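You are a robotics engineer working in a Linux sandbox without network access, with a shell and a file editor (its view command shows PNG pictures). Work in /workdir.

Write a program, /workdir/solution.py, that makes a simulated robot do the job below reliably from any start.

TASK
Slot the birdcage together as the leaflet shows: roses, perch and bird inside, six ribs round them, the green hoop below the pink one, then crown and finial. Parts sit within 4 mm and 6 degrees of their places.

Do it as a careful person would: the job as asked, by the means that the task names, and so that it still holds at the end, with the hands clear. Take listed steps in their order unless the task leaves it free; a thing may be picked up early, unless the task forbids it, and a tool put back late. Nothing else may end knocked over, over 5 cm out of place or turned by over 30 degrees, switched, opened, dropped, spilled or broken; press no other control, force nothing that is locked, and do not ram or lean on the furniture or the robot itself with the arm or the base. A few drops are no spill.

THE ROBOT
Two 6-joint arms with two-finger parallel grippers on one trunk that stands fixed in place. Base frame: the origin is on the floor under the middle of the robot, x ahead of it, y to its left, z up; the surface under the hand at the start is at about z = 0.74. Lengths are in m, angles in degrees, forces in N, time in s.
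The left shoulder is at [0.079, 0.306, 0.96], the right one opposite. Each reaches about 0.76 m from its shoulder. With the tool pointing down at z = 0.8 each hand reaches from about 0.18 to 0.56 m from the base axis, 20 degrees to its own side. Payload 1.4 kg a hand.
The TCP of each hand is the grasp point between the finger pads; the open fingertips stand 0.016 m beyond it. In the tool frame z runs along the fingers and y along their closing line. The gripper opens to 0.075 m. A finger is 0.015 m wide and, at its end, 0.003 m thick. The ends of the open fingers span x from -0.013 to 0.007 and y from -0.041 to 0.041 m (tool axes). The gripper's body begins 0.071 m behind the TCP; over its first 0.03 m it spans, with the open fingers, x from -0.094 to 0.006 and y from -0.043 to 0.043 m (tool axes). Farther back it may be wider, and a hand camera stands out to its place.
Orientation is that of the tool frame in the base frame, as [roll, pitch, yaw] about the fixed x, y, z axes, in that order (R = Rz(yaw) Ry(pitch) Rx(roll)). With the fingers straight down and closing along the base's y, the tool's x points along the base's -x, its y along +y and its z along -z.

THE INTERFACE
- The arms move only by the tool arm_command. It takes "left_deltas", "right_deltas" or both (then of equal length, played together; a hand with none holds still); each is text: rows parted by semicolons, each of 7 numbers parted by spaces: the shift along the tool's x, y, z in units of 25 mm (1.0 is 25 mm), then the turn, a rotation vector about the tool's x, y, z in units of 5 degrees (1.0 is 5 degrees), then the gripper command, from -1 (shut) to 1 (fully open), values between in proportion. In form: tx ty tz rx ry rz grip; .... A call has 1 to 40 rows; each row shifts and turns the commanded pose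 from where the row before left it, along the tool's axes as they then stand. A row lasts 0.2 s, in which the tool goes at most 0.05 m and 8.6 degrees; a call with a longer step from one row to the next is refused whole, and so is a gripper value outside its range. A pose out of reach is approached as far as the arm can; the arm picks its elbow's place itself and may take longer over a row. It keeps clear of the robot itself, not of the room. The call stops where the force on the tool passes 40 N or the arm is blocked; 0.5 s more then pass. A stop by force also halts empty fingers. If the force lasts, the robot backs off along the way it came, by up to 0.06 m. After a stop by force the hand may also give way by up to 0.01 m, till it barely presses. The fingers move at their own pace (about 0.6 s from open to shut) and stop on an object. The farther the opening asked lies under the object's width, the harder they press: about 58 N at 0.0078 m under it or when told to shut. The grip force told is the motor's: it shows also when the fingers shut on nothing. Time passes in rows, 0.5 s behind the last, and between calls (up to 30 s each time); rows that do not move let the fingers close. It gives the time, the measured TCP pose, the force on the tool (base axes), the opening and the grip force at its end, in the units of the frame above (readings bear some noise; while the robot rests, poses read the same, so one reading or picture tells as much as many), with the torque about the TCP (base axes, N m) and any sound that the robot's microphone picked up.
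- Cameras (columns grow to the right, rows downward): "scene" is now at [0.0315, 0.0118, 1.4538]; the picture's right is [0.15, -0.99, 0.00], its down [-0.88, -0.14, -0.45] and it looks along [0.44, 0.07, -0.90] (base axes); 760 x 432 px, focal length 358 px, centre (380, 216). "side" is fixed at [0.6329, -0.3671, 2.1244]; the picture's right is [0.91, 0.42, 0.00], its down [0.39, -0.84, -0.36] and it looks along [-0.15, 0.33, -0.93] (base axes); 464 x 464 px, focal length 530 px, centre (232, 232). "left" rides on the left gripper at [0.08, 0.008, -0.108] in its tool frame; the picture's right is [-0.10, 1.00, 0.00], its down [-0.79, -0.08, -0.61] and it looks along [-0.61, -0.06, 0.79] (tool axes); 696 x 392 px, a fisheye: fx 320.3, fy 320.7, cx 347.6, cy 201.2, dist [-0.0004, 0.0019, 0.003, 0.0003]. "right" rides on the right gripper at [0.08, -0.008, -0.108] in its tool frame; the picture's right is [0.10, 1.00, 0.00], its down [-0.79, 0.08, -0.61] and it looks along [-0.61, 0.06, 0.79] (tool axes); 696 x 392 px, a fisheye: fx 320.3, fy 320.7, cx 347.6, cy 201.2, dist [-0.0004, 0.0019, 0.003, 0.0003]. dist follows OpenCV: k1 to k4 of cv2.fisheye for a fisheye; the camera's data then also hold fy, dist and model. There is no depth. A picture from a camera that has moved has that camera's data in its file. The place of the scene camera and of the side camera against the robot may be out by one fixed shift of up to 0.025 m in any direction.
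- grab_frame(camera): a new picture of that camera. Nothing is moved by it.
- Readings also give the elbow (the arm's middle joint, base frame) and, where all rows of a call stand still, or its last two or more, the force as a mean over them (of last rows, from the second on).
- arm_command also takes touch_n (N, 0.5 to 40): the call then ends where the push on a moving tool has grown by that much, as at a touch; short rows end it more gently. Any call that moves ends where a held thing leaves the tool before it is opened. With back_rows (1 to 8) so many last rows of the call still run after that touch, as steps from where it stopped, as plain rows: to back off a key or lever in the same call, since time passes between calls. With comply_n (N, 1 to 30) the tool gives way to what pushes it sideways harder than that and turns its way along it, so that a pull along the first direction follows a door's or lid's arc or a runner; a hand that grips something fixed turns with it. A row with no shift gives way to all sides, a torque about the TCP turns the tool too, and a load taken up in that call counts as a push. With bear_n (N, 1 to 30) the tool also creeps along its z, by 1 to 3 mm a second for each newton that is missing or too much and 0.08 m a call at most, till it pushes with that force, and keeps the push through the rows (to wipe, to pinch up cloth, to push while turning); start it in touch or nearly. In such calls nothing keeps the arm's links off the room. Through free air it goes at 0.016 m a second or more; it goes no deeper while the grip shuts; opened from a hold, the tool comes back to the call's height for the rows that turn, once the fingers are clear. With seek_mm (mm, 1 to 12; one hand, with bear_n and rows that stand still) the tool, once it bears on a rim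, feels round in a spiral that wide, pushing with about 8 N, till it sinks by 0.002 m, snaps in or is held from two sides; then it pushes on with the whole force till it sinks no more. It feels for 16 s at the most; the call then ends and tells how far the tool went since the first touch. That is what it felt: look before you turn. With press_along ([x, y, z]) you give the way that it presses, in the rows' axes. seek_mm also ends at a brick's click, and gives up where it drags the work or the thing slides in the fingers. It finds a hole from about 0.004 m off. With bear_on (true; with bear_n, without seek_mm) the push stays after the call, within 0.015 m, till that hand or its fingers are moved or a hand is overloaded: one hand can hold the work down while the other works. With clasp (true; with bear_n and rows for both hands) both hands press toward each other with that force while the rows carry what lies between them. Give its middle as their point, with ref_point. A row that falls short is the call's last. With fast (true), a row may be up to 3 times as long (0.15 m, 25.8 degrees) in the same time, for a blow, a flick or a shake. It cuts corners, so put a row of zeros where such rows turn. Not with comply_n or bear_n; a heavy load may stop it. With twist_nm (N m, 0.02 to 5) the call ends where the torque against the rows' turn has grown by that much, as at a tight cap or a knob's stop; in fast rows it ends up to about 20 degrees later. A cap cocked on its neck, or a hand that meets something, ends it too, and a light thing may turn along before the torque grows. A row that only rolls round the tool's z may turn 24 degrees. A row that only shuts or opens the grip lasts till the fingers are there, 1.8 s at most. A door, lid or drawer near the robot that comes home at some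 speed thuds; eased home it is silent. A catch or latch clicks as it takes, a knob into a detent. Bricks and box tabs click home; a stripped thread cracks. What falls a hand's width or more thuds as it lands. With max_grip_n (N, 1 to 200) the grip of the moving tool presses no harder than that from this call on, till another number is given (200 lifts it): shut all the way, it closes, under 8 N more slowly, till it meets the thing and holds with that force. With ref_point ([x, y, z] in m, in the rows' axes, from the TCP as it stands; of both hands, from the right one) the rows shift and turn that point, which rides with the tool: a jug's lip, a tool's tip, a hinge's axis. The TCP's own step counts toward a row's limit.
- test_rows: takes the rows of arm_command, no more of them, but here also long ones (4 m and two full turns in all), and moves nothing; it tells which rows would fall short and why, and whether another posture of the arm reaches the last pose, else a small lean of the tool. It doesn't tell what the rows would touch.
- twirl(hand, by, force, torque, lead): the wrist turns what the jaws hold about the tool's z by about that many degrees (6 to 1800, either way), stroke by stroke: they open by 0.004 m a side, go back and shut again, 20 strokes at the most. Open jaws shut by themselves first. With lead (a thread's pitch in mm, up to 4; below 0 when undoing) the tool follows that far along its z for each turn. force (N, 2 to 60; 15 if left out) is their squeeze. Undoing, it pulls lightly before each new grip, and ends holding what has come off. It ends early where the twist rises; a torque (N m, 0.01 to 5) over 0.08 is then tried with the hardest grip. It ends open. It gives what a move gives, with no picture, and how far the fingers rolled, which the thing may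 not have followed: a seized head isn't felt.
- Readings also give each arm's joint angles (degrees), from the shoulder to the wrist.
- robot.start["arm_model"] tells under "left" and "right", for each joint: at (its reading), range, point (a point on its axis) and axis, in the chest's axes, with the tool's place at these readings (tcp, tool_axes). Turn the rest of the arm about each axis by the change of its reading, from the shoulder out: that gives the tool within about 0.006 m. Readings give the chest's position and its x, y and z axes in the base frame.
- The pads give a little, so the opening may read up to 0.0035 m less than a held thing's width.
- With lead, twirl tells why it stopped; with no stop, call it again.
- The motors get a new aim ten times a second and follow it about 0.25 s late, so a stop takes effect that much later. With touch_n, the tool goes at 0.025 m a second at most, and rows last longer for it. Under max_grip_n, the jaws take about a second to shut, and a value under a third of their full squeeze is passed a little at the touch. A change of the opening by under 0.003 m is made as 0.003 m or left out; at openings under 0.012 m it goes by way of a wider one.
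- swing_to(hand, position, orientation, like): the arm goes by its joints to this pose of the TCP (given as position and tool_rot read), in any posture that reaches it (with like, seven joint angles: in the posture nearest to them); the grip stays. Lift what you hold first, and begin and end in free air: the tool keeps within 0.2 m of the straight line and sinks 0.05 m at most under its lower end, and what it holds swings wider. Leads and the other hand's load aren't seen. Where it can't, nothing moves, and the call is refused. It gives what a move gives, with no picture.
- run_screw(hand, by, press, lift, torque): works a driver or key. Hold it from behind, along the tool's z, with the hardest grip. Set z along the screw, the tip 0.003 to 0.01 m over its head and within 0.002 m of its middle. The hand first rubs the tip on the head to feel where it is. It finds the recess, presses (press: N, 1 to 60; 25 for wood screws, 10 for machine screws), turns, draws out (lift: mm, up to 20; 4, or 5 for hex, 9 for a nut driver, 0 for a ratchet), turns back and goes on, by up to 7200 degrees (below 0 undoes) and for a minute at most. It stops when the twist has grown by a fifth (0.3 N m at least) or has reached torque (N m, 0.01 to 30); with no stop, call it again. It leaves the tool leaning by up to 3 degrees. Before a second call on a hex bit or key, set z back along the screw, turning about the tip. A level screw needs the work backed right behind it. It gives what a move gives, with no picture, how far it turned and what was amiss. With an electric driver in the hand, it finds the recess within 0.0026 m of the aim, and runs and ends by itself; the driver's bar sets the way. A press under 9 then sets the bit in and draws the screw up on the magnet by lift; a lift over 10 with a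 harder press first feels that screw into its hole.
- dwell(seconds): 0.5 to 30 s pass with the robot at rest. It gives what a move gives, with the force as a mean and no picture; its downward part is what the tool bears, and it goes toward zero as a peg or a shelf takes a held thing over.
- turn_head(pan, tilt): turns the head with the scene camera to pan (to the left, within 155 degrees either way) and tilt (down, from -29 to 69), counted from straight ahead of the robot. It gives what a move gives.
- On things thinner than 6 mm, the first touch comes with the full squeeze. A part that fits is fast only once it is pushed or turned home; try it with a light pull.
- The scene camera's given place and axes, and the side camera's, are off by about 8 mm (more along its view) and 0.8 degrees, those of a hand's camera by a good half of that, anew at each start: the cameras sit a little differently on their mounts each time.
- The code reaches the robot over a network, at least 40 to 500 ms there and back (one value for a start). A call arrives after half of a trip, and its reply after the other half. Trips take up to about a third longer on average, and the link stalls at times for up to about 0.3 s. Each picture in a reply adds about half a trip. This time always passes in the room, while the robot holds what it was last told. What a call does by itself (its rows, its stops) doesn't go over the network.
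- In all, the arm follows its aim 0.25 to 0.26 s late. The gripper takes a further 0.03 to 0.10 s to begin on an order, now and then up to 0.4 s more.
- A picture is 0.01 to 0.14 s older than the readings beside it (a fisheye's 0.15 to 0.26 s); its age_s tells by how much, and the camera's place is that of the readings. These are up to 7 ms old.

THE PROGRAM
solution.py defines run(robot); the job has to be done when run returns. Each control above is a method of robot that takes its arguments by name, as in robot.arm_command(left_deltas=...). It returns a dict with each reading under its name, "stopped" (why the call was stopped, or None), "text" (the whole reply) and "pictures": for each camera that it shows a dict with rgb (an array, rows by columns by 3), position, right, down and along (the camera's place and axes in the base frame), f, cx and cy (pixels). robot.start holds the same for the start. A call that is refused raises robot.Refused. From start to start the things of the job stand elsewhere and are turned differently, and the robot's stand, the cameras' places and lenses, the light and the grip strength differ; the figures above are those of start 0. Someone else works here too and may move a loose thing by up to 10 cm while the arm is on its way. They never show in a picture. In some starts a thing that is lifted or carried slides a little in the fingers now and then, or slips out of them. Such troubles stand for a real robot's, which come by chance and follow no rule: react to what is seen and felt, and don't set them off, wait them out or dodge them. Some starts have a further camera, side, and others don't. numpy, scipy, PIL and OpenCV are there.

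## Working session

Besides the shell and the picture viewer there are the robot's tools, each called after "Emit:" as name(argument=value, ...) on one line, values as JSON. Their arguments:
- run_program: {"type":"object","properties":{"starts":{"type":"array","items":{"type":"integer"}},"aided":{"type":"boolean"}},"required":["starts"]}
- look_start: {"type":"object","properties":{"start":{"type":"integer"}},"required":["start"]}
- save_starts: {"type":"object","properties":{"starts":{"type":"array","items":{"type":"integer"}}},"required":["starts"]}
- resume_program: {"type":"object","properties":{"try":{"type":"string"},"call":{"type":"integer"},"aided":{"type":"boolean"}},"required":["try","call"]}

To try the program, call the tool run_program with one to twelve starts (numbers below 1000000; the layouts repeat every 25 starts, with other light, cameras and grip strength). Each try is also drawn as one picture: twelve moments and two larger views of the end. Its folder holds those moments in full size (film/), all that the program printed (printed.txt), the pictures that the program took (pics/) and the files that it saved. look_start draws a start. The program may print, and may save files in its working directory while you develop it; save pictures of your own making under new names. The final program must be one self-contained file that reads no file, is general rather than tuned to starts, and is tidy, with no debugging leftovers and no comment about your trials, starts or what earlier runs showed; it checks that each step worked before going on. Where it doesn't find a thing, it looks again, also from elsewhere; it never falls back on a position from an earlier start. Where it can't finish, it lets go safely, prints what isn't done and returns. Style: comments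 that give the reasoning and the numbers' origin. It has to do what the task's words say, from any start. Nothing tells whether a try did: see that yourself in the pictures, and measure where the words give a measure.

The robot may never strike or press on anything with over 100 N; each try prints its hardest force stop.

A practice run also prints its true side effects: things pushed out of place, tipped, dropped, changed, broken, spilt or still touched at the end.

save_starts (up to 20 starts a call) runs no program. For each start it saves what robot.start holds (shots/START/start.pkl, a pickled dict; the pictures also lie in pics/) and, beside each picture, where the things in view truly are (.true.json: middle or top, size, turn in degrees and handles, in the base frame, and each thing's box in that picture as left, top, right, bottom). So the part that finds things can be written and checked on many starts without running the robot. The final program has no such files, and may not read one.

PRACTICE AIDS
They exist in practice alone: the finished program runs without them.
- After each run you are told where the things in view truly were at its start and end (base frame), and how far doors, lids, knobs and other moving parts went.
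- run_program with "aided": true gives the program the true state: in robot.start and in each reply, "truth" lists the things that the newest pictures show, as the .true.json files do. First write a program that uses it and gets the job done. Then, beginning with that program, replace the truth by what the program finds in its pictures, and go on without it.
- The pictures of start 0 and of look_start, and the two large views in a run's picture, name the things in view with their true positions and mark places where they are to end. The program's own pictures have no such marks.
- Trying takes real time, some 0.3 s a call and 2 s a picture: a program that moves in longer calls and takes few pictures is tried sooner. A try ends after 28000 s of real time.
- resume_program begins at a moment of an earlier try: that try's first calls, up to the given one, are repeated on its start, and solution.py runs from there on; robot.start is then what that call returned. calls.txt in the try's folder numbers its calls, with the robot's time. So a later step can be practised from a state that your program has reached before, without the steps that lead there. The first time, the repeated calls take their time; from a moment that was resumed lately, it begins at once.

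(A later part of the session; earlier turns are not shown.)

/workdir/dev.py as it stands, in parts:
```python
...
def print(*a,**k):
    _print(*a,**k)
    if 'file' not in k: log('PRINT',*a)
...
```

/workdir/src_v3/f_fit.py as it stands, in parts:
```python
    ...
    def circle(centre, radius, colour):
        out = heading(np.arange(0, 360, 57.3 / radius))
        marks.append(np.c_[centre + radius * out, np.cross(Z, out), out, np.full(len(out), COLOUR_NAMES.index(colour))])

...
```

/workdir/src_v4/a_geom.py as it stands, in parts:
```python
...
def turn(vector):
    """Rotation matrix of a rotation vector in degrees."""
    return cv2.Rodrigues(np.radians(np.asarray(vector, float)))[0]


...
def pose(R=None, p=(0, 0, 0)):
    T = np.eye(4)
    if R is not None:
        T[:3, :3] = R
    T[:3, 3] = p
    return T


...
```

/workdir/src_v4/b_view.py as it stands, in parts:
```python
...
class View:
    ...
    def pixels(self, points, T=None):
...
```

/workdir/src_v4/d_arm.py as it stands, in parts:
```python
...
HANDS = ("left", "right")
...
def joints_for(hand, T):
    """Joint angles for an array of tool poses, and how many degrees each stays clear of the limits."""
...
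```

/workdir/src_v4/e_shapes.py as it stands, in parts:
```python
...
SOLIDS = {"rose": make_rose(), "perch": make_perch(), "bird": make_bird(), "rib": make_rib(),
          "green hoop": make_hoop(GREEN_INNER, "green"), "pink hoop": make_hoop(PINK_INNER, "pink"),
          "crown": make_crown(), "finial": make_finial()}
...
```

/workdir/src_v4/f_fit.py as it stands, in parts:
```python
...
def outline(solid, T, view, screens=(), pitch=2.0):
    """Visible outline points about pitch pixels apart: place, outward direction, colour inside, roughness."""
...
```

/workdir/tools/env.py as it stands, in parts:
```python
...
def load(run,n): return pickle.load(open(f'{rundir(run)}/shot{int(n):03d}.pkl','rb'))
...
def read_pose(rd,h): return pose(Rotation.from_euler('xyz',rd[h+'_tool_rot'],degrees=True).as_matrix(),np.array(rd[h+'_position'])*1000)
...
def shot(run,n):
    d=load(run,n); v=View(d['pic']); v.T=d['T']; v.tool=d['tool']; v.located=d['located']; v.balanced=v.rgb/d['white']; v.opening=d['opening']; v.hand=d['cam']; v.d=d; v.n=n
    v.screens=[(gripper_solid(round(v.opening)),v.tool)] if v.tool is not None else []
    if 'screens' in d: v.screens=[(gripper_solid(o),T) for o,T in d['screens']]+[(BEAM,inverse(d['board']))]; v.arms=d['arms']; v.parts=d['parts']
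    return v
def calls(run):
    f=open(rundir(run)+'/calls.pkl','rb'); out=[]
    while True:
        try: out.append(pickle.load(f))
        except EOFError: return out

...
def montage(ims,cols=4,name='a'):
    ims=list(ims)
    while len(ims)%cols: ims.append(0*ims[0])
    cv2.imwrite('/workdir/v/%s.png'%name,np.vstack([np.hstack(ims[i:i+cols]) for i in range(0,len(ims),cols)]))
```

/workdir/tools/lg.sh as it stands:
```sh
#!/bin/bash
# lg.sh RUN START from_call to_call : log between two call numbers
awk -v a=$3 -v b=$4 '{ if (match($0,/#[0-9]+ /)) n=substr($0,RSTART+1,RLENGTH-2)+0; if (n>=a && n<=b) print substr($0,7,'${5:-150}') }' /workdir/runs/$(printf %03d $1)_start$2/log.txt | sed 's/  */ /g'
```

```bash
cd /workdir; export OMP_NUM_THREADS=1 OPENBLAS_NUM_THREADS=1; cat src/d_arm.py; cat > /tmp/t.py <<'E'
exec(open('/workdir/tools/env.py').read())
C=calls('17s46')
for n in (233,235,236,237,260,282,283,288):
    name,k,r=C[n-1]; T=read_pose(r,'left')
    print(n,name,list(k)[:1],T[:3,3],r['left_joint angles'],joints_for('left',T))
for n in (91,92,93,94):
    d=load('17s46',n); print(n,d['screens'][0][1][:3,3],d['board'][:3,3])
E
python /tmp/t.py
```

```text
# ----------------------------------------------------------------------------------------------
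# The arms. Link lengths are those of robot.start["arm_model"]; poses here are in the base frame.
# Joints: azimuth, shoulder, elbow, wrist pitch, wrist yaw, roll.
# ----------------------------------------------------------------------------------------------

HANDS = ("left", "right")
OTHER = {"left": "right", "right": "left"}
SHOULDER = {"left": np.array([60.0, 300, 960]), "right": np.array([60.0, -300, 960])}
SHOULDER_OUT, UPPER_ARM, WRIST_LINK = 20, 264, 74
FOREARM, FOREARM_BEND = np.hypot(245, 60), np.arctan2(60, 245)
WRIST_TO_TCP = np.array([44, 0, 166.3])
JOINT_LOW = np.array([-140, -88, 14, -88, -88, -118.0])   # an elbow under 14 degrees is past stretched
JOINT_HIGH = np.array([140, 118, 175, 88, 88, 118.0])


def about(axis, radians):
    """Rotation matrices about one coordinate axis, for an array of angles."""
    c, s = np.cos(radians), np.sin(radians)
    i, j = (axis + 1) % 3, (axis + 2) % 3
    R = np.zeros(np.shape(radians) + (3, 3))
    R[..., axis, axis], R[..., i, i], R[..., j, j], R[..., j, i], R[..., i, j] = 1, c, c, s, -s
    return R


def joints_for(hand, T):
    """Joint angles for an array of tool poses, and how many degrees each stays clear of the limits."""
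    R, wrist = T[..., :3, :3], T[..., :3, 3] - T[..., :3, :3] @ WRIST_TO_TCP - SHOULDER[hand]
    azimuth = np.arctan2(wrist[..., 1], wrist[..., 0])
    R = about(2, -azimuth) @ R
    yaw, pitch = np.arcsin(np.clip(R[..., 1, 2], -1, 1)), np.arctan2(-R[..., 2, 2], R[..., 0, 2])
    out = np.hypot(wrist[..., 0], wrist[..., 1]) - SHOULDER_OUT - WRIST_LINK * np.cos(pitch)
    up = wrist[..., 2] + WRIST_LINK * np.sin(pitch)
    span = np.hypot(out, up)
    inner = np.arccos(np.clip((UPPER_ARM ** 2 + FOREARM ** 2 - span ** 2) / (2 * UPPER_ARM * FOREARM), -1, 1))
    shoulder = np.arctan2(out, up) - np.arctan2(FOREARM * np.sin(inner), UPPER_ARM - FOREARM * np.cos(inner))
    elbow = np.pi - inner + FOREARM_BEND
    rest = about(1, -np.pi / 2) @ about(2, -yaw) @ about(1, -pitch) @ R
    q = np.degrees(np.stack([azimuth, shoulder, elbow, pitch - shoulder - elbow + np.pi / 2, yaw,
                             np.arctan2(rest[..., 1, 0], rest[..., 0, 0])], -1))
    room = np.minimum(q - JOINT_LOW, JOINT_HIGH - q)
    room[..., 2] -= 15 * (q[..., 2] < 60)                 # near full stretch a few mm cost many degrees
    return q, room.min(-1)


def chain(hand, joints):
    """For an array of postures: a point on each joint's axis, the axes, and the tool's pose."""
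    q = np.moveaxis(np.radians(joints), -1, 0)
    slope, pitch = q[1] + q[2] - np.pi / 2 - FOREARM_BEND, q[1] + q[2] + q[3] - np.pi / 2
    plane = about(2, q[0])
    falls = np.stack([0 * slope, 0 * slope, q[1] - np.pi / 2, slope, pitch, pitch], -1)
    links = about(1, falls)[..., 0] * np.array([0, SHOULDER_OUT, UPPER_ARM, FOREARM, WRIST_LINK, 0])[:, None]
    points = SHOULDER[hand] + np.cumsum(links, -2) @ np.swapaxes(plane, -1, -2)
    wrist = plane @ about(1, pitch)
    T = np.zeros(np.shape(pitch) + (4, 4))
    T[..., :3, :3] = wrist @ about(2, q[4]) @ about(1, np.pi / 2) @ about(2, q[5])
    T[..., :3, 3], T[..., 3, 3] = points[..., 5, :] + T[..., :3, :3] @ WRIST_TO_TCP, 1
    axes = np.stack([plane[..., 2], plane[..., 1], plane[..., 1], plane[..., 1], wrist[..., 2], T[..., :3, 2]], -2)
    return points, axes, T


def tool_turn(towards, tilt, roll=0.0):
    """The tool leaning from straight down towards a heading, its camera behind and below when roll is 0."""
    return turn(Z * towards) @ turn(-Y * tilt) @ turn(Y * 180) @ turn(Z * roll)


class ArmError:
    """Learns, from located pictures, how far the true tool pose lies from the one that the motors tell.

    A Gaussian process in the base frame: joint offsets, sag under gravity and a shift of the whole board explain
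    most of it; a part that is smooth in the posture and a part that fades with travel take the rest."""

    def __init__(self, hand, read):
        self.hand, self.sights, self.solved = hand, [], None
        self.last_joints, self.travel, self.play = joints_for(hand, read)[0], 0.0, 0.0

    def _after(self, joints):
        """The degrees travelled in all, and the side to which the azimuth's gear play (0.3 degrees) is taken up."""
        change = joints - self.last_joints
        return self.travel + np.abs(change).max(), np.clip(self.play + change[0] / 0.15, -1, 1)

    def moved_to(self, read):
        joints = joints_for(self.hand, read)[0]
        (self.travel, self.play), self.last_joints = self._after(joints), joints

    def _terms(self, read):
        joints = joints_for(self.hand, read)[0]
        points, axes, T = chain(self.hand, joints)
        J = np.c_[np.radians(np.cross(axes, T[:3, 3] - points)), axes].T
        masses = np.array([points[2], points[3], carry(T, [-44, 0, -100])])
        carried = np.array([[0, 0, 0], [1.5, 1, 1], [0, 1, 1], [0, 0, 1], [0, 0, 1], [0, 0, 0.3]])
        load = (np.einsum("jmk,jk->jm", np.cross(masses - points[:, None], -Z), axes) * carried).sum(1)
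        whole = np.eye(6)
        whole[:3, 3:] = np.radians(np.cross(np.eye(3), T[:3, 3] - SHOULDER[self.hand])).T
        travel, play = self._after(joints)
        linear = np.c_[2.0 * J, J * load / [1, 1000, 500, 150, 150, 40], whole * [10, 10, 4, 0.7, 0.7, 1],
                       np.kron(np.eye(2), T[:3, :3]) * [0.7, 0.7, 0.7, 0.3, 0.3, 0.3], 0.1 * play * J[:, 0]]
        return joints, travel, linear, np.c_[J * [0.5, 0.5, 0.7, 1, 1, 1], np.diag([2.5, 2.5, 2.5, 0.2, 0.2, 0.2])]

    @staticmethod
    def _kernel(a, b):
        apart = np.sum(((a[0][:, None] - b[0]) / 35) ** 2, -1)
        near = 0.2 ** 2 * np.exp(-0.5 * apart) + 0.15 ** 2 * np.exp(-np.abs(a[1][:, None] - b[1]) / 60)
        return (np.concatenate(a[2]) @ np.concatenate(b[2]).T
                + np.kron(near, np.ones((6, 6))) * (np.concatenate(a[3]) @ np.concatenate(b[3]).T))

    def learn(self, read, true, covariance):
        self.sights = self.sights[-39:] + [(*self._terms(read), step_between(read, true), covariance)]
        known = [np.array(column) for column in zip(*self.sights)]
        gain = np.linalg.inv(self._kernel(known, known) + block_diag(*known[5]))
        self.solved = known, gain, gain @ known[4].ravel()

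    def true_pose(self, read):
        """The likeliest true pose for a reading, and its covariance."""
        here = [np.array([term]) for term in self._terms(read)]
        if self.solved is None:
            return read, self._kernel(here, here)
        known, gain, weights = self.solved
        link = self._kernel(here, known)
        return nudged(read, link @ weights), self._kernel(here, here) - link @ gain @ link.T

    def reading_for(self, true):
        read = true
        for _ in range(3):
            read = nudged(read, step_between(self.true_pose(read)[0], true))
        return read
233 arm_command ['left_deltas'] [451.2 296.8 948.7] [1.8, 24.3, 0.0, 81.3, 61.6, 93.5, 1.3] (array([-1.81, 24.29, 81.31, 61.57,  3.49, -1.28]), np.float64(26.426681136128167))
235 arm_command ['left_deltas'] [  -5.7 -293.9 1337.2] [91.6, 26.7, 0.0, 72.3, -45.6, 61.3, -53.7] (array([-91.63,  26.65,  72.34, -45.57, -28.73,  53.77]), np.float64(42.43275797344023))
236 arm_command ['left_deltas'] [ -66.4 -316.  1231.5] [98.3, 29.5, 0.0, 82.7, -47.8, 66.1, -50.3] (array([-98.28,  29.49,  82.66, -47.83, -23.88,  50.25]), np.float64(40.174807250990796))
237 arm_command ['right_deltas'] [ -66.9 -316.9 1229.8] [98.3, 29.7, 0.0, 82.6, -47.8, 66.1, -50.3] (array([-98.31,  29.72,  82.59, -47.86, -23.89,  50.22]), np.float64(40.13990943642737))
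260 arm_command ['left_deltas'] [ -67.  -317.1 1229.7] [98.3, 29.8, 0.0, 82.6, -47.9, 66.2, -50.3] (array([-98.32,  29.77,  82.53, -47.85, -23.88,  50.22]), np.float64(40.14636046777141))
282 arm_command ['left_deltas'] [ -67.  -317.1 1229.2] [98.3, 29.8, 0.0, 82.6, -48.0, 66.2, -50.2] (array([-98.35,  29.77,  82.64, -47.94, -23.76,  50.28]), np.float64(40.06319884688564))
283 arm_command ['left_deltas'] [ -67.  -317.2 1229.1] [98.3, 29.8, 0.0, 82.6, -48.0, 66.2, -50.2] (array([-98.35,  29.8 ,  82.62, -47.95, -23.76,  50.28]), np.float64(40.05363348963364))
288 arm_command ['left_deltas'] [ -66.  -317.4 1208.3] [98.3, 30.7, 0.0, 86.1, -52.4, 66.2, -50.2] (array([-98.25,  30.75,  86.06, -52.43, -23.79,  50.2 ]), np.float64(35.56547317893327))
91 [ 15.63 328.6  205.81] [435.78 -13.29 746.  ]
92 [-514.54 -282.5   478.43] [435.78 -13.29 746.  ]
93 [-514.54 -282.5   478.43] [435.78 -13.29 746.  ]
94 [-514.64 -282.7   478.43] [435.78 -13.29 746.  ]
```

```bash
cd /workdir; export OMP_NUM_THREADS=1 OPENBLAS_NUM_THREADS=1; cat > /tmp/t.py <<'E'
exec(open('/workdir/tools/env.py').read())
C=calls('17s46')
T=read_pose(C[232][2],'left')
for n in (235,236):
    name,k,r=C[n-1]
    rows=np.array([x.split() for x in k['left_deltas'].split(';')],float)
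    for i,x in enumerate(rows):
        T=T@pose(turn(x[3:6]*5),x[:3]*25)
        if i%2==0: print(n,i,T[:3,3].round(),joints_for('left',T)[0].round(),np.round(joints_for('left',T)[1]))
    print(r['stopped'],r['clock'],read_pose(r,'left')[:3,3])
E
python /tmp/t.py; grep -n "^23[3-7]" runs/017_start46/calls.txt | cut -c1-300
```

```text
235 0 [451. 297. 988.] [-2. 25. 72. 71.  4. -1.] 17.0
235 2 [ 460.  282. 1006.] [-6. 21. 73. 67.  7.  2.] 21.0
235 4 [ 466.  266. 1027.] [-10.  18.  74.  63.  11.   6.] 25.0
235 6 [ 471.  250. 1049.] [-14.  15.  76.  60.  14.  10.] 28.0
235 8 [ 473.  233. 1074.] [-17.  11.  78.  56.  17.  14.] 32.0
235 10 [ 470.  209. 1113.] [-23.   6.  80.  50.  22.  19.] 38.0
235 12 [ 454.  180. 1167.] [-31.  -2.  84.  42.  29.  27.] 46.0
235 14 [ 427.  160. 1220.] [-38.  -9.  88.  33.  35.  34.] 53.0
235 16 [ 403.  136. 1261.] [-45. -14.  90.  25.  38.  40.] 50.0
235 18 [ 407.   67. 1282.] [-49. -10.  87.  17.  29.  43.] 59.0
235 20 [ 397.   -0. 1305.] [-53.  -5.  84.  10.  21.  45.] 67.0
235 22 [ 375.  -63. 1329.] [-57.  -1.  81.   2.  13.  47.] 67.0
235 24 [ 340. -119. 1355.] [-62.   3.  78.  -6.   5.  49.] 64.0
235 26 [ 295. -166. 1378.] [-66.   7.  75. -13.  -3.  51.] 61.0
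235 28 [ 241. -203. 1400.] [-70.  11.  72. -21. -11.  52.] 58.0
235 30 [ 182. -227. 1418.] [-75.  15.  69. -29. -19.  54.] 55.0
235 32 [ 119. -240. 1431.] [-79.  19.  66. -36. -26.  56.] 52.0
235 34 [  55. -241. 1438.] [-84.  23.  62. -44. -34.  57.] 44.0
235 36 [  34. -265. 1398.] [-87.  25.  67. -45. -32.  56.] 43.0
235 38 [  10. -286. 1356.] [-90.  26.  71. -46. -30.  54.] 42.0
None 497.9 [  -5.7 -293.9 1337.2]
236 0 [ -16. -301. 1313.] [-93.  27.  75. -46. -28.  53.] 42.0
236 2 [ -43. -312. 1268.] [-96.  28.  79. -47. -25.  51.] 41.0
236 4 [ -70. -317. 1223.] [-99.  30.  83. -48. -23.  50.] 40.0
236 6 [ -98. -317. 1176.] [-102.   31.   88.  -49.  -21.   48.] 38.0
236 8 [-124. -311. 1130.] [-105.   32.   92.  -49.  -19.   47.] 35.0
236 10 [-149. -301. 1084.] [-108.   33.   96.  -50.  -17.   45.] 32.0
236 12 [-116. -298. 1047.] [-105.   33.  102.  -51.  -15.   47.] 35.0
236 14 [ -72. -297. 1033.] [-102.   31.  106.  -51.  -15.   49.] 37.0
236 16 [ -28. -293. 1020.] [-98.  30. 110. -52. -14.  51.] 36.0
236 18 [  15. -285. 1006.] [-94.  29. 114. -52. -13.  54.] 36.0
236 20 [  55. -273.  993.] [-90.  27. 118. -53. -13.  56.] 35.0
236 22 [  94. -258.  980.] [-87.  26. 122. -53. -12.  58.] 35.0
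236 24 [ 131. -239.  967.] [-83.  24. 126. -53. -11.  60.] 35.0
236 26 [ 165. -217.  955.] [-79.  23. 130. -54. -11.  63.] 34.0
236 28 [ 196. -192.  943.] [-76.  22. 134. -54. -10.  65.] 34.0
236 30 [ 225. -165.  931.] [-72.  20. 138. -55.  -9.  67.] 33.0
236 32 [ 271. -105.  909.] [-65.  17. 146. -56.  -8.  71.] 29.0
236 34 [ 330. -106.  903.] [-54.  25. 139. -56. -22.  90.] 28.0
236 36 [ 354. -102.  861.] [-50.  37. 137. -65. -27.  98.] 20.0
None 499.6 [ -66.4 -316.  1231.5]
233:233 480.9 s arm_command
234:234 481.0 s grab_frame
235:235 497.9 s arm_command
236:236 499.6 s arm_command
237:237 503.9 s arm_command
```

```bash
cd /workdir; awk '$1>=2960 && $1<=5960' runs/017_start46/log.txt | grep -vE " shot | arm " | cut -c1-170
```

```text
 3016    =watch True 33/20/r0 [-187.  106.  283.]
 3024    =measure sup 0.78 dP [-3.3  0.2  0.9 -0.1 -1.1 -0. ] tip [ 4.8 -0.6] h 29.8 lean [-0.4 -1.3  0.1]
 3051    =measure sup 0.77 dP [-1.5  0.2  0.5 -0.1 -0.5  0. ] tip [ 4.7 -0.2] h 21.9 lean [-0.1 -1.  -0.3]
 3076    =measure sup 0.78 dP [-1.4  0.2  0.5 -0.1 -0.5 -0.1] tip [4.6 0.4] h 22.2 lean [ 0.1 -0.8 -0.2]
 3099    =measure sup 0.79 dP [-1.2  0.1  0.3 -0.  -0.4  0.1] tip [ 5.8 -0.3] h 22.4 lean [-0.1 -1.2 -0.2]
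 3124    =measure sup 0.78 dP [-0.7  0.1  0.2 -0.  -0.2 -0. ] tip [ 6.6 -0.6] h 22.5 lean [-0.1 -1.4 -0.2]
 3148    =measure sup 0.78 dP [-1.1  0.1  0.3 -0.  -0.4  0.1] tip [ 7.7 -1.1] h 22.7 lean [-0.3 -1.8 -0.2]
 3178    =measure sup 0.79 dP [-0.5  0.1  0.1 -0.  -0.2 -0. ] tip [ 6.5 -0. ] h 22.4 lean [ 0.1 -1.1 -0.4]
 3206    =measure sup 0.78 dP [-0.4  0.1  0.1 -0.1 -0.2 -0. ] tip [6.8 0.2] h 22.4 lean [ 0.2 -1.3 -0.3]
 3237    =measure sup 0.75 dP [-0.4  0.   0.1 -0.  -0.1 -0.2] tip [6.2 1.7] h 22.2 lean [ 0.4 -1.   0. ]
 3259    =measure sup 0.75 dP [-0.8  0.2  0.2 -0.  -0.3  0.3] tip [4.2 0.6] h 21.2 lean [ 0.3 -0.8 -0.2]
 3284    =measure sup 0.77 dP [-0.7  0.1  0.1  0.  -0.3  0.2] tip [4.1 0.1] h 21.1 lean [ 0.2 -1.  -0.4]
 3320    =measure sup 0.77 dP [-0.4  0.   0.1  0.  -0.1  0.1] tip [ 4.1 -0.2] h 21.1 lean [ 0.1 -1.1 -0.4]
 3320   push 21.14
 3413    =measure sup 0.76 dP [-0.1 -0.2  0.   0.  -0.  -0.2] tip [ 3.  -1.4] h 20.4 lean [1.3 0.8 0.6]
 3451    =measure sup 0.83 dP [-1.1  0.4  0.1 -0.1 -0.4  0.5] tip [ 0.3 -2.6] h 21.0 lean [-0.1 -0.4 -0.5]
 3487    =measure sup 0.80 dP [-1.1 -0.1  0.1  0.  -0.4 -0.2] tip [ 0.9 -3.1] h 21.3 lean [-0.5 -0.3  0.2]
 3527    =measure sup 0.80 dP [-0.8 -0.1  0.1  0.  -0.3 -0. ] tip [ 1.4 -3.3] h 21.5 lean [-0.7 -0.3  0.2]
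 3566    =measure sup 0.81 dP [-0.9  0.1  0.1 -0.  -0.3  0.1] tip [ 1.7 -2.9] h 21.7 lean [-0.6 -0.6 -0.1]
 3604    =measure sup 0.80 dP [-0.8 -0.1  0.1  0.1 -0.3 -0.1] tip [ 2.2 -3. ] h 21.9 lean [-0.5 -0.4 -0.2]
 3647    =measure sup 0.80 dP [-0.7 -0.1  0.   0.  -0.3 -0.2] tip [ 2.9 -3.2] h 22.0 lean [-0.7 -0.4  0.2]
 3685    =measure sup 0.80 dP [-0.2 -0.3  0.   0.1 -0.1 -0.2] tip [ 2.8 -3.2] h 21.9 lean [-0.7 -0.6  0.3]
 3722 PRINT Trying again, as the rib doesn't come to stand over its place
 3722   pass_on  [state 470] t=884
 3725    =measure sup 0.79 dP [-0.6  0.1  0.5 -0.  -0.4  0.1] tip [-16.3  13.5] h 37.4 lean [2.2 2.9 0.3]
 3725   insert r w4 @[-19, -1, 120] 22/-31/r-4 open 22 c7.7
 3760    =watch True 33/21/r0 [-187.  106.  279.]
 3768    =measure sup 0.80 dP [-0.3  0.3  0.  -0.1 -0.1 -0.1] tip [-3.5  3.7] h 25.6 lean [ 0.5  0.4 -0.1]
 3797    =measure sup 0.79 dP [-0.4  0.1 -0.  -0.  -0.2  0.2] tip [-0.9  1.6] h 21.5 lean [ 0.2 -0.1 -0.1]
 3825    =measure sup 0.78 dP [ 0. -0. -0.  0.  0.  0.] tip [-0.9  1.8] h 21.5 lean [0.3 0.2 0.2]
 3853    =measure sup 0.78 dP [-0.1  0.   0.  -0.  -0.  -0.1] tip [-0.4  1.6] h 21.3 lean [0.3 0.2 0.3]
 3853   push 21.28
 3929    =measure sup 0.74 dP [ 5.2 -0.2 -0.9  0.1  2.1  0.1] tip [ 2.9 -3.4] h 26.4 lean [1.3 2.  0.1]
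 3971    =measure sup 0.78 dP [-1.   0.   0.1 -0.  -0.4 -0.1] tip [ 6.1 -1.8] h 22.1 lean [ 0.1 -0.5 -0.2]
 4008    =measure sup 0.78 dP [-0.1 -0.1  0.1  0.1 -0.  -0. ] tip [ 5.7 -2.4] h 21.8 lean [-0.  -0.4 -0.2]
 4044    =measure sup 0.77 dP [-0.1 -0.1  0.   0.  -0.  -0.1] tip [ 5.5 -2.7] h 21.6 lean [-0.1 -0.3 -0.1]
 4081    =measure sup 0.79 dP [ 0.3  0.  -0.   0.   0.1  0.1] tip [ 5.1 -2.5] h 21.4 lean [-0.1 -0.2 -0.2]
 4118    =measure sup 0.78 dP [ 0.5 -0.1 -0.   0.   0.2  0.1] tip [ 4.4 -2.4] h 21.2 lean [ 0.  -0.1 -0.2]
 4152    =measure sup 0.77 dP [ 1.6 -0.  -0.2  0.   0.6  0. ] tip [ 2.8 -1.4] h 20.7 lean [ 0.3  0.4 -0.2]
 4189    =measure sup 0.77 dP [-0.7 -0.   0.1  0.  -0.2  0. ] tip [ 3.4 -1.8] h 20.9 lean [ 0.2  0.2 -0.2]
 4224    =measure sup 0.78 dP [-0.6  0.   0.1 -0.  -0.2  0.1] tip [ 4.  -2.2] h 21.1 lean [ 0.1  0.  -0.2]
 4258    =measure sup 0.78 dP [-0.   0.   0.  -0.  -0.  -0.1] tip [ 4.  -2.3] h 21.1 lean [ 0.   0.1 -0.2]
 4293    =measure sup 0.76 dP [ 1.5 -0.1 -0.2  0.   0.6  0. ] tip [ 2.5 -1.5] h 20.7 lean [ 0.3  0.6 -0.2]
 4293   push 20.66
 4383    =measure sup 0.79 dP [ 1.1 -0.2 -0.2  0.1  0.4  0.2] tip [ 4.9 -5.4] h 25.7 lean [1.1 1.5 0.2]
 4419    =measure sup 0.79 dP [ 0.   0.1 -0.  -0.1  0.  -0.2] tip [10.5 -2.7] h 23.1 lean [ 0.2 -1.  -0. ]
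 4451    =measure sup 0.78 dP [-0.   0.1  0.  -0.  -0.  -0.1] tip [10.5 -2.6] h 23.1 lean [ 0.2 -1.   0.1]
 4484    =measure sup 0.79 dP [ 0.4 -0.1 -0.1  0.   0.1 -0.1] tip [10.  -2.3] h 22.9 lean [ 0.2 -0.8  0.2]
 4515    =measure sup 0.78 dP [ 0.2 -0.  -0.1 -0.   0.  -0.1] tip [ 9.8 -2.2] h 22.9 lean [ 0.2 -0.7  0.3]
 4550 PRINT Trying again, as the rib doesn't come to stand over its place
 4550   pass_on  [state 574] t=982
 4554    =measure sup 0.82 dP [-0.7  0.1  0.1  0.  -0.3  0.3] tip [ 3.8 -5.6] h 30.2 lean [-0.4  0.1  0. ]
 4554   insert r w4 @[-18, -1, 121] 25/-31/r-4 open 22 c10.1
 4648    =watch True 33/21/r1 [-186.  106.  279.]
 4656    =measure sup 0.81 dP [-1.  -0.   0.2  0.  -0.4  0.1] tip [ 3.5 -5. ] h 29.7 lean [-0.6 -0.1  0.1]
 4688    =measure sup 0.81 dP [-0.6  0.   0.1 -0.  -0.2  0.1] tip [ 3.7 -5.2] h 29.3 lean [-0.7 -0.3  0.1]
 4724    =measure sup 0.80 dP [-0.5  0.1  0.1 -0.  -0.2  0.1] tip [ 3.7 -5.4] h 29.4 lean [-0.8 -0.4  0. ]
 4737 PRINT Trying again, as the rib meets something over its place
 4737   pass_on  [state 590] t=1006
 4741    =measure sup 0.81 dP [-0.4  0.   0.1 -0.  -0.2 -0.1] tip [ 3.8 -5.2] h 30.0 lean [-0.8 -0.5  0.1]
 4741   put_down 
 4741   set_down r wNone @None 70/80/r0 open 21.2 c3.6
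 4774    =measure sup 0.76 dP [ 0.2 -0.1 -0.   0.   0.1 -0.1] [-99.1 -33.9  24.3] tilt 72.5 yaw 13.4 axis -74
 4795    =sight True [-102.   -45.6    7.5] tilt 70.0 yaw 12.6 axis -74
 4795   audit  [state 597] t=1019
 4812    =watch True 0/-33/r0 [-64.  -4. 106.]
 4837    =watch True 60/75/r-9 [  70. -127.  127.]
 4841    =refit rose sup 0.83 n 90 off [ 0.3  0.2 -1.3] 1.80
 4841    =refit rose sup 0.81 n 61 off [ 0.3  0.7 -0.5] 2.00
 4841    =refit rose sup 0.83 n 114 off [ 0.5 -0.7 -0.3] 0.50
 4842    =refit perch sup 0.92 n 68 off [ 0.3 -0.2 -1.1] 0.10
 4842    =refit bird sup 0.92 n 219 off [ 0.2 -0.5 -1.4] 2.10
 4843    =refit rib sup 0.60 n 348 off [-0.  -0.4 -0.3] 2.10
 4843   fetch  [state 601] t=1028
 4843   pick rib at [-102.   -45.6    7.5] tilt 70.0 yaw 12.6 axis -74: r w4 @[-5, 0, 95] 68/90/r1 open 22.0 c2.2
 4870    =sight False None
 4870 PRINT Trying again, as the rib is no longer where it was
 4870   audit  [state 603] t=1038
 4870    =watch True 1/-56/r0 [-58.   1. 104.]
 4896    =watch True 60/75/r-9 [  69. -128.  126.]
 4899    =refit rose sup 0.83 n 90 off [ 0.4 -0.  -1.4] 1.80
 4900    =refit rose sup 0.82 n 65 off [ 0.4  0.8 -0.6] 2.20
 4900    =refit rose sup 0.86 n 114 off [ 0.6 -1.  -0.5] 0.60
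 4900    =refit perch sup 0.91 n 70 off [ 0.2 -0.2 -1.3] 0.10
 4901    =refit bird sup 0.91 n 220 off [-0.  -0.3 -1.2] 2.00
 4901    =refit rib sup 0.59 n 356 off [ 0.1 -0.6 -0.2] 2.60
 4901   fetch  [state 606] t=1053
 4903   pick rib at [-13.6 237.2  20.2] tilt 0.3 yaw -179.7: l w4 @[-32, 0, 150] 30/0/r-5 open 22.0 c2.8
 4923    =sight True [-13.9 236.8  20.1] tilt 0.5 yaw 179.5
 4943    =measure sup 0.97 dP [ 1.1  0.9 -1.2 -0.   0.5  0.5] [-17.1 237.9  48.5] tilt 0.4 yaw 179.2
 4943   pass_on  [state 613] t=1070
 4943   hand_over giver 75/-80/r0 [-146.  -66.  174.] taker r w14 @[1, -9, 73] 8/26/r0 open 32 c6.7 c12.5
 4997    =measure sup 0.89 dP [-2.1  0.4  1.  -0.4 -0.1 -0.2] [ -24.8 -158.8  142.2] tilt 76.8 yaw 38.8 axis 131
 5025    =measure sup 0.80 dP [-0.7  0.3  2.1 -1.  -0.3 -0.2] [ -24.8 -159.3  142.8] tilt 77.3 yaw 38.9 axis 131
 5046   pass_on  [state 625] t=1106
 5046   insert r w14 @[1, -11, 73] 75/59/r-10 open 32 c1.8
 5073    =watch True 36/-60/r-6 [ -5.  48. 156.]
 5082    =measure sup 0.58 dP [-0.3  0.5  0.9  0.4 -0.5  0.5] tip [ 0.8 -0.8] h 28.6 lean [ 0.4 -0.2 -0.7]
 5100    =measure sup 0.57 dP [-0.1  0.1  0.2  0.3  0.   0.2] tip [ 0.1 -0.3] h 20.5 lean [-0.1  0.1 -0.5]
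 5100   push 20.46
 5132    =measure sup 0.57 dP [ 0.3  1.2 -1.6 -0.3  1.1  0.8] tip [-0.1  0.1] h 0.4 lean [-0.4  0.9 -0.2]
 5154    =refit rib sup 0.55 n 252 off  [ 50.4 -28.7  25.8] tilt 0.2 yaw -29.7
 5154    =verify rib off [0.6 0.4]
 5154 FILL 7 rib t=1135
 5154   fetch  [state 643] t=1135
 5154   pick rib at [-13.9 145.   20. ] tilt 0.3 yaw -179.6: r w4 @[1, 0, 45] 60/0/r-9 open 22.0 c1.1
 5189    =sight True [-11.  146.   19.6] tilt 1.5 yaw -178.8
 5215    =measure sup 0.76 dP [ 1.1  0.  -0.3  0.9  0.5  0.1] [-10.5 145.8  46.4] tilt 0.8 yaw -179.7
 5215   pass_on  [state 652] t=1155
 5215   insert r w4 @[0, 0, 46] 59/91/r-9 open 22 c1.0
 5273    =watch True 36/-30/r-6 [-84. -17. 153.]
 5281    =measure sup 0.76 dP [ 1.2 -0.4 -5.1 -0.2  1.1 -0.2] tip [ 0.3 -7.2] h 31.9 lean [-1.3 -0.3 -0. ]
 5310    =measure sup 0.70 dP [ 0.2 -0.1 -0.8 -0.1 -0.   0.1] tip [-0.1 -1.1] h 19.7 lean [-0.1  0.4 -0.2]
 5311   push 19.65
 5369    =measure sup 0.65 dP [-0.1 -0.1  0.2  0.  -0.3 -0.2] tip [0.6 0.1] h 0.3 lean [ 0.5 -0.3 -0.1]
 5399    =refit rib sup 0.63 n 270 off  [  0.3 -58.4  24. ] tilt 0.2 yaw -88.8
 5399    =verify rib off [1.2 1.2]
 5399 FILL 8 rib t=1188
 5399   fetch  [state 670] t=1188
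 5400   pick rib at [-14.  190.9  20.2] tilt 0.2 yaw 179.9: r w4 @[1, 0, 45] 60/0/r-9 open 22.0 c1.0
 5448    =sight True [-11.3 191.6  19.9] tilt 1.1 yaw -179.7
 5487    =measure sup 0.73 dP [ 0.3  0.  -0.9  0.7  0.6  0.1] [-11.8 190.5  47.1] tilt 0.4 yaw 179.7
 5487   pass_on  [state 678] t=1210
 5487   insert r w4 @[-1, 0, 44] 60/31/r-9 open 22 c1.2
 5541    =watch True 36/-75/r-6 [-85.  60. 154.]
 5552    =measure sup 0.76 dP [ 0.7 -0.3 -3.9 -0.2  0.3 -0. ] tip [-2.  -2.6] h 27.6 lean [-0.   0.4 -0.1]
 5575    =measure sup 0.74 dP [ 0.1  0.   0.5 -0.  -0.4 -0.1] tip [ 0.2 -0.4] h 19.8 lean [ 0.1 -0.1 -0. ]
 5576   push 19.79
 5641    =measure sup 0.74 dP [ 0.7 -0.1 -0.1  0.2  0.6 -0.1] tip [0.5 0. ] h -0.7 lean [-0.1 -0.1  0. ]
 5674    =refit rib sup 0.72 n 251 off  [-50.  -29.1  24.8] tilt 0.1 yaw -149.8
 5674    =verify rib off [0.5 0.2]
 5674   search rib
 5741    =search lost ['rib']
 5741 FILL 9 rib t=1246
 5741   fetch  [state 699] t=1246
 5742   pick rib at [-90.  -36.5   6.8] tilt 85.6 yaw -171.8 axis -83: r w18 @[5, -9, 24] 15/54/r-2 open 36.0 c3.4
 5826    =sight True [-89.6 -38.7   7.1] tilt 85.4 yaw -171.7 axis -83
 5855 PRINT Trying again, as the fingers shut to 0 mm on the rib
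 5855   audit  [state 706] t=1290
 5867    =watch True 12/-15/r-2 [  0.  88. 203.]
 5882    =watch True 24/59/r-4 [-35. -63. 208.]
 5886    CAGE MOVED [3.1 1.4 0. ] tilt 0.0 yaw -0.8
 5886    =refit rose sup 0.92 n 51 off [ 3.7  1.5 -1.5] 1.90
 5886    =refit rose sup 0.93 n 34 off [ 3.2  1.9 -0.8] 2.20
 5886    =refit rose sup 0.90 n 73 off [ 4.1  1.2 -0.5] 0.80
 5887    =refit perch sup 0.87 n 66 off [ 3.2  1.3 -1.1] 0.40
 5887    =refit bird sup 0.93 n 174 off [ 3.7  0.9 -1.7] 3.70
 5887    =refit rib sup 0.64 n 158 off [ 3.2  0.5 -0.3] 0.70
 5888    =refit rib sup 0.77 n 191 off [3.  0.6 0.3] 0.80
 5888    =refit rib sup 0.66 n 221 off [ 2.7  2.  -0.2] 1.00
 5889    =refit rib sup 0.73 n 278 off [ 3.5  2.  -0.2] 0.20
 5889   fetch  [state 710] t=1298
 5891   pick rib at [-89.6 -38.7   7.1] tilt 85.4 yaw -171.7 axis -83: r w12.5 @[2, -9, 60] 15/54/r-2 open 30.5 c2.6
 5923    =sight True [-91.4 -42.3  12.7] tilt 84.9 yaw -146.9 axis -57
 5953 PRINT Not in place: rib, rib, green hoop, pink hoop, crown, finial
```

```bash
cd /workdir; export OMP_NUM_THREADS=1 OPENBLAS_NUM_THREADS=1; cat tools/t40.py tools/t49.py tools/t50.py; python tools/t40.py 17s46:123 17s46:124 17s46:125 17s46:126 17s46:129 17s46:130
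```

```text
exec(open('/workdir/tools/env.py').read())
ims=[]
for a in sys.argv[1:]:
    run,n=a.split(':'); v=shot(run,int(n)); im=np.uint8(255*(v.rgb[:,:,::-1]/255.)**.8).copy()
    p,_,_,c=MARKS; k=unhidden(v,p+.3*Z,[(FIXTURES,np.eye(4)),*v.screens],3)&(np.arange(len(p))%3==0)
    for q in v.pixels(p[k]): cv2.circle(im,tuple(np.int32(q*16)),8,(0,255,255),-1,cv2.LINE_AA,4)
    for kind,T,_ in v.parts:
        if T is not None:
            for q in v.pixels(outline(SOLIDS[kind],T,v,v.screens,3)[0]): cv2.circle(im,tuple(np.int32(q*16)),10,(0,0,255),-1,cv2.LINE_AA,4)
    if v.hand in HANDS: im=im[::-1,::-1]
    im=cv2.resize(np.ascontiguousarray(im),(696,392)); cv2.putText(im,f"{a} {v.hand} {v.located}",(5,20),0,.7,(0,255,255),2); ims.append(im)
montage(ims,2)
# close crops with the held/any part outlined. usage: t49.py RUN kind half n n n ...   (suffix r = raw)
exec(open('/workdir/tools/env.py').read())
run_,kind,half=sys.argv[1],sys.argv[2].replace('_',' '),float(sys.argv[3]); ims=[]
for a in sys.argv[4:]:
    v=shot(run_,int(a.rstrip('r'))); h=v.d['hold']
    i=h[1] if h and v.parts[h[1]][0]==kind else min((i for i,p in enumerate(v.parts) if p[0]==kind and p[1] is not None),key=lambda i:np.linalg.norm((v.parts[i][1]-v.T)[:3,3]))
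    T=v.parts[i][1]
    if h and h[1]==i: T=v.d['screens'][HANDS.index(h[0])][1]@h[2]
    im=overlay(v,[] if a.endswith('r') else [(SOLIDS[kind],T)],carry(T,SOLIDS[kind].middle),half,S=380)
    cv2.putText(im,a+v.hand[0],(4,16),0,.55,(0,255,0),2); ims.append(im)
montage(ims,min(4,len(ims)))
# crops round a board point with floor + held part outlined. usage: t50.py RUN x y z half n...
exec(open('/workdir/tools/env.py').read())
run_=sys.argv[1]; c=np.array(sys.argv[2:5],float); half=float(sys.argv[5]); ims=[]
FL=Solid([(lathe([(0,82),(25,82)],48),'white')])
for a in sys.argv[6:]:
    v=shot(run_,int(a.rstrip('r'))); h=v.d['hold']; items=[(FL,np.eye(4))]
    if h: items.append((SOLIDS[v.parts[h[1]][0]],v.d['screens'][HANDS.index(h[0])][1]@h[2]))
    im=overlay(v,[] if a.endswith('r') else items,c,half,S=380)
    cv2.putText(im,a+v.hand[0],(4,16),0,.55,(0,255,0),2); ims.append(im)
montage(ims,min(4,len(ims)))Traceback (most recent call last):
  File "/workdir/tools/t40.py", line 5, in <module>
    p,_,_,c=MARKS; k=unhidden(v,p+.3*Z,[(FIXTURES,np.eye(4)),*v.screens],3)&(np.arange(len(p))%3==0)
            ^^^^^
NameError: name 'MARKS' is not defined
```

```bash
cd /workdir; export OMP_NUM_THREADS=1 OPENBLAS_NUM_THREADS=1; cat > tools/t40.py <<'E'
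exec(open('/workdir/tools/env.py').read())
ims=[]
for a in sys.argv[1:]:
    raw=a.endswith('r'); run,n=a.rstrip('r').split(':'); v=shot(run,int(n)); im=np.uint8(255*(v.rgb[:,:,::-1]/255.)**.8).copy()
    h=v.d['hold']
    for i,(kind,T,_) in enumerate([] if raw else v.parts):
        if h and h[1]==i: T=v.d['screens'][HANDS.index(h[0])][1]@h[2]
        if T is not None:
            for q in v.pixels(outline(SOLIDS[kind],T,v,v.screens,4)[0]): cv2.circle(im,tuple(np.int32(q*16)),8,(0,0,255),-1,cv2.LINE_AA,4)
    if v.hand in HANDS: im=im[::-1,::-1]
    im=cv2.resize(np.ascontiguousarray(im),(696,392)); cv2.putText(im,f"{a} {v.hand} {v.located}",(5,20),0,.7,(0,255,255),2); ims.append(im)
montage(ims,2)
E
python tools/t40.py 17s46:123 17s46:124 17s46:125 17s46:126 17s46:129 17s46:130; tools/lg.sh 17 46 365 385
```

```text
 #365 arm r 2 F [-1. -1. -0.] w 3.2/56N 
PRINT Trying again, as the rib meets something over its place
 pass_on [state 365] t=780
 #366 shot 131 r [ 0. -0.1 0.1 -0. -0. -0. ] 
 =measure sup 0.81 dP [-2.2 0.1 0.7 -0.1 -0.7 -0.2] tip [ 5.8 -2.7] h 30.9 lean [-0.8 -1.4 0.6]
 insert r w4 @[-14, -1, 122] 29/-30/r-5 open 22 c5.5
 #367 arm l 14 F [1. 1. 1.] w 29.4/0N 
 #368 arm r 1 F [-2. -1. -0.] w 3.2/56N 
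 #369 arm l 37 F [-0. 1. -1.] w 29.4/0N 
 =watch True 33/20/r0 [-187. 106. 283.]
 #370 shot 132 r [ 0.1 -0.1 -0.2 -0. 0. 0. ] 
 #371 shot 133 l [ 0. 0. -0.2 -0. -0. 0. ] 
 =measure sup 0.78 dP [-3.3 0.2 0.9 -0.1 -1.1 -0. ] tip [ 4.8 -0.6] h 29.8 lean [-0.4 -1.3 0.1]
 #372 arm r 2 {'touch_n': 15.0} F [ 1. 1. -0.] w 3.2/56N 
 #373 arm r 1 F [2. 2. 2.] w 3.2/56N 
 #374 arm r 1 F [-1. -0. 1.] w 3.2/56N 
 #375 shot 134 r [ 0.4 -0.1 0.3 -0. -0.1 0. ] 
 #376 shot 135 l [ 0. 0.1 0.1 -0. 0. -0. ] 
 =measure sup 0.77 dP [-1.5 0.2 0.5 -0.1 -0.5 0. ] tip [ 4.7 -0.2] h 21.9 lean [-0.1 -1. -0.3]
 #377 arm r 1 {'touch_n': 15.0} F [-0. -0. 2.] w 3.2/56N 
 #378 arm r 1 F [ 1. -0. 2.] w 3.2/57N 
 #379 arm r 1 F [ 0. -0. 1.] w 3.2/56N 
 #380 shot 136 r [ 0. 0. 0.1 -0. -0. -0. ] 
 #381 shot 137 l [ 0. -0. 0. 0. -0. 0.] 
 =measure sup 0.78 dP [-1.4 0.2 0.5 -0.1 -0.5 -0.1] tip [4.6 0.4] h 22.2 lean [ 0.1 -0.8 -0.2]
 #382 arm r 1 {'touch_n': 15.0} F [ 0. -0. 1.] w 3.2/56N 
 #383 arm r 1 F [-0. 0. 1.] w 3.2/56N 
 #384 arm r 1 F [ 1. -1. 1.] w 3.2/56N 
 #385 shot 138 r [ 0. -0. 0. 0. -0. -0.] 
```

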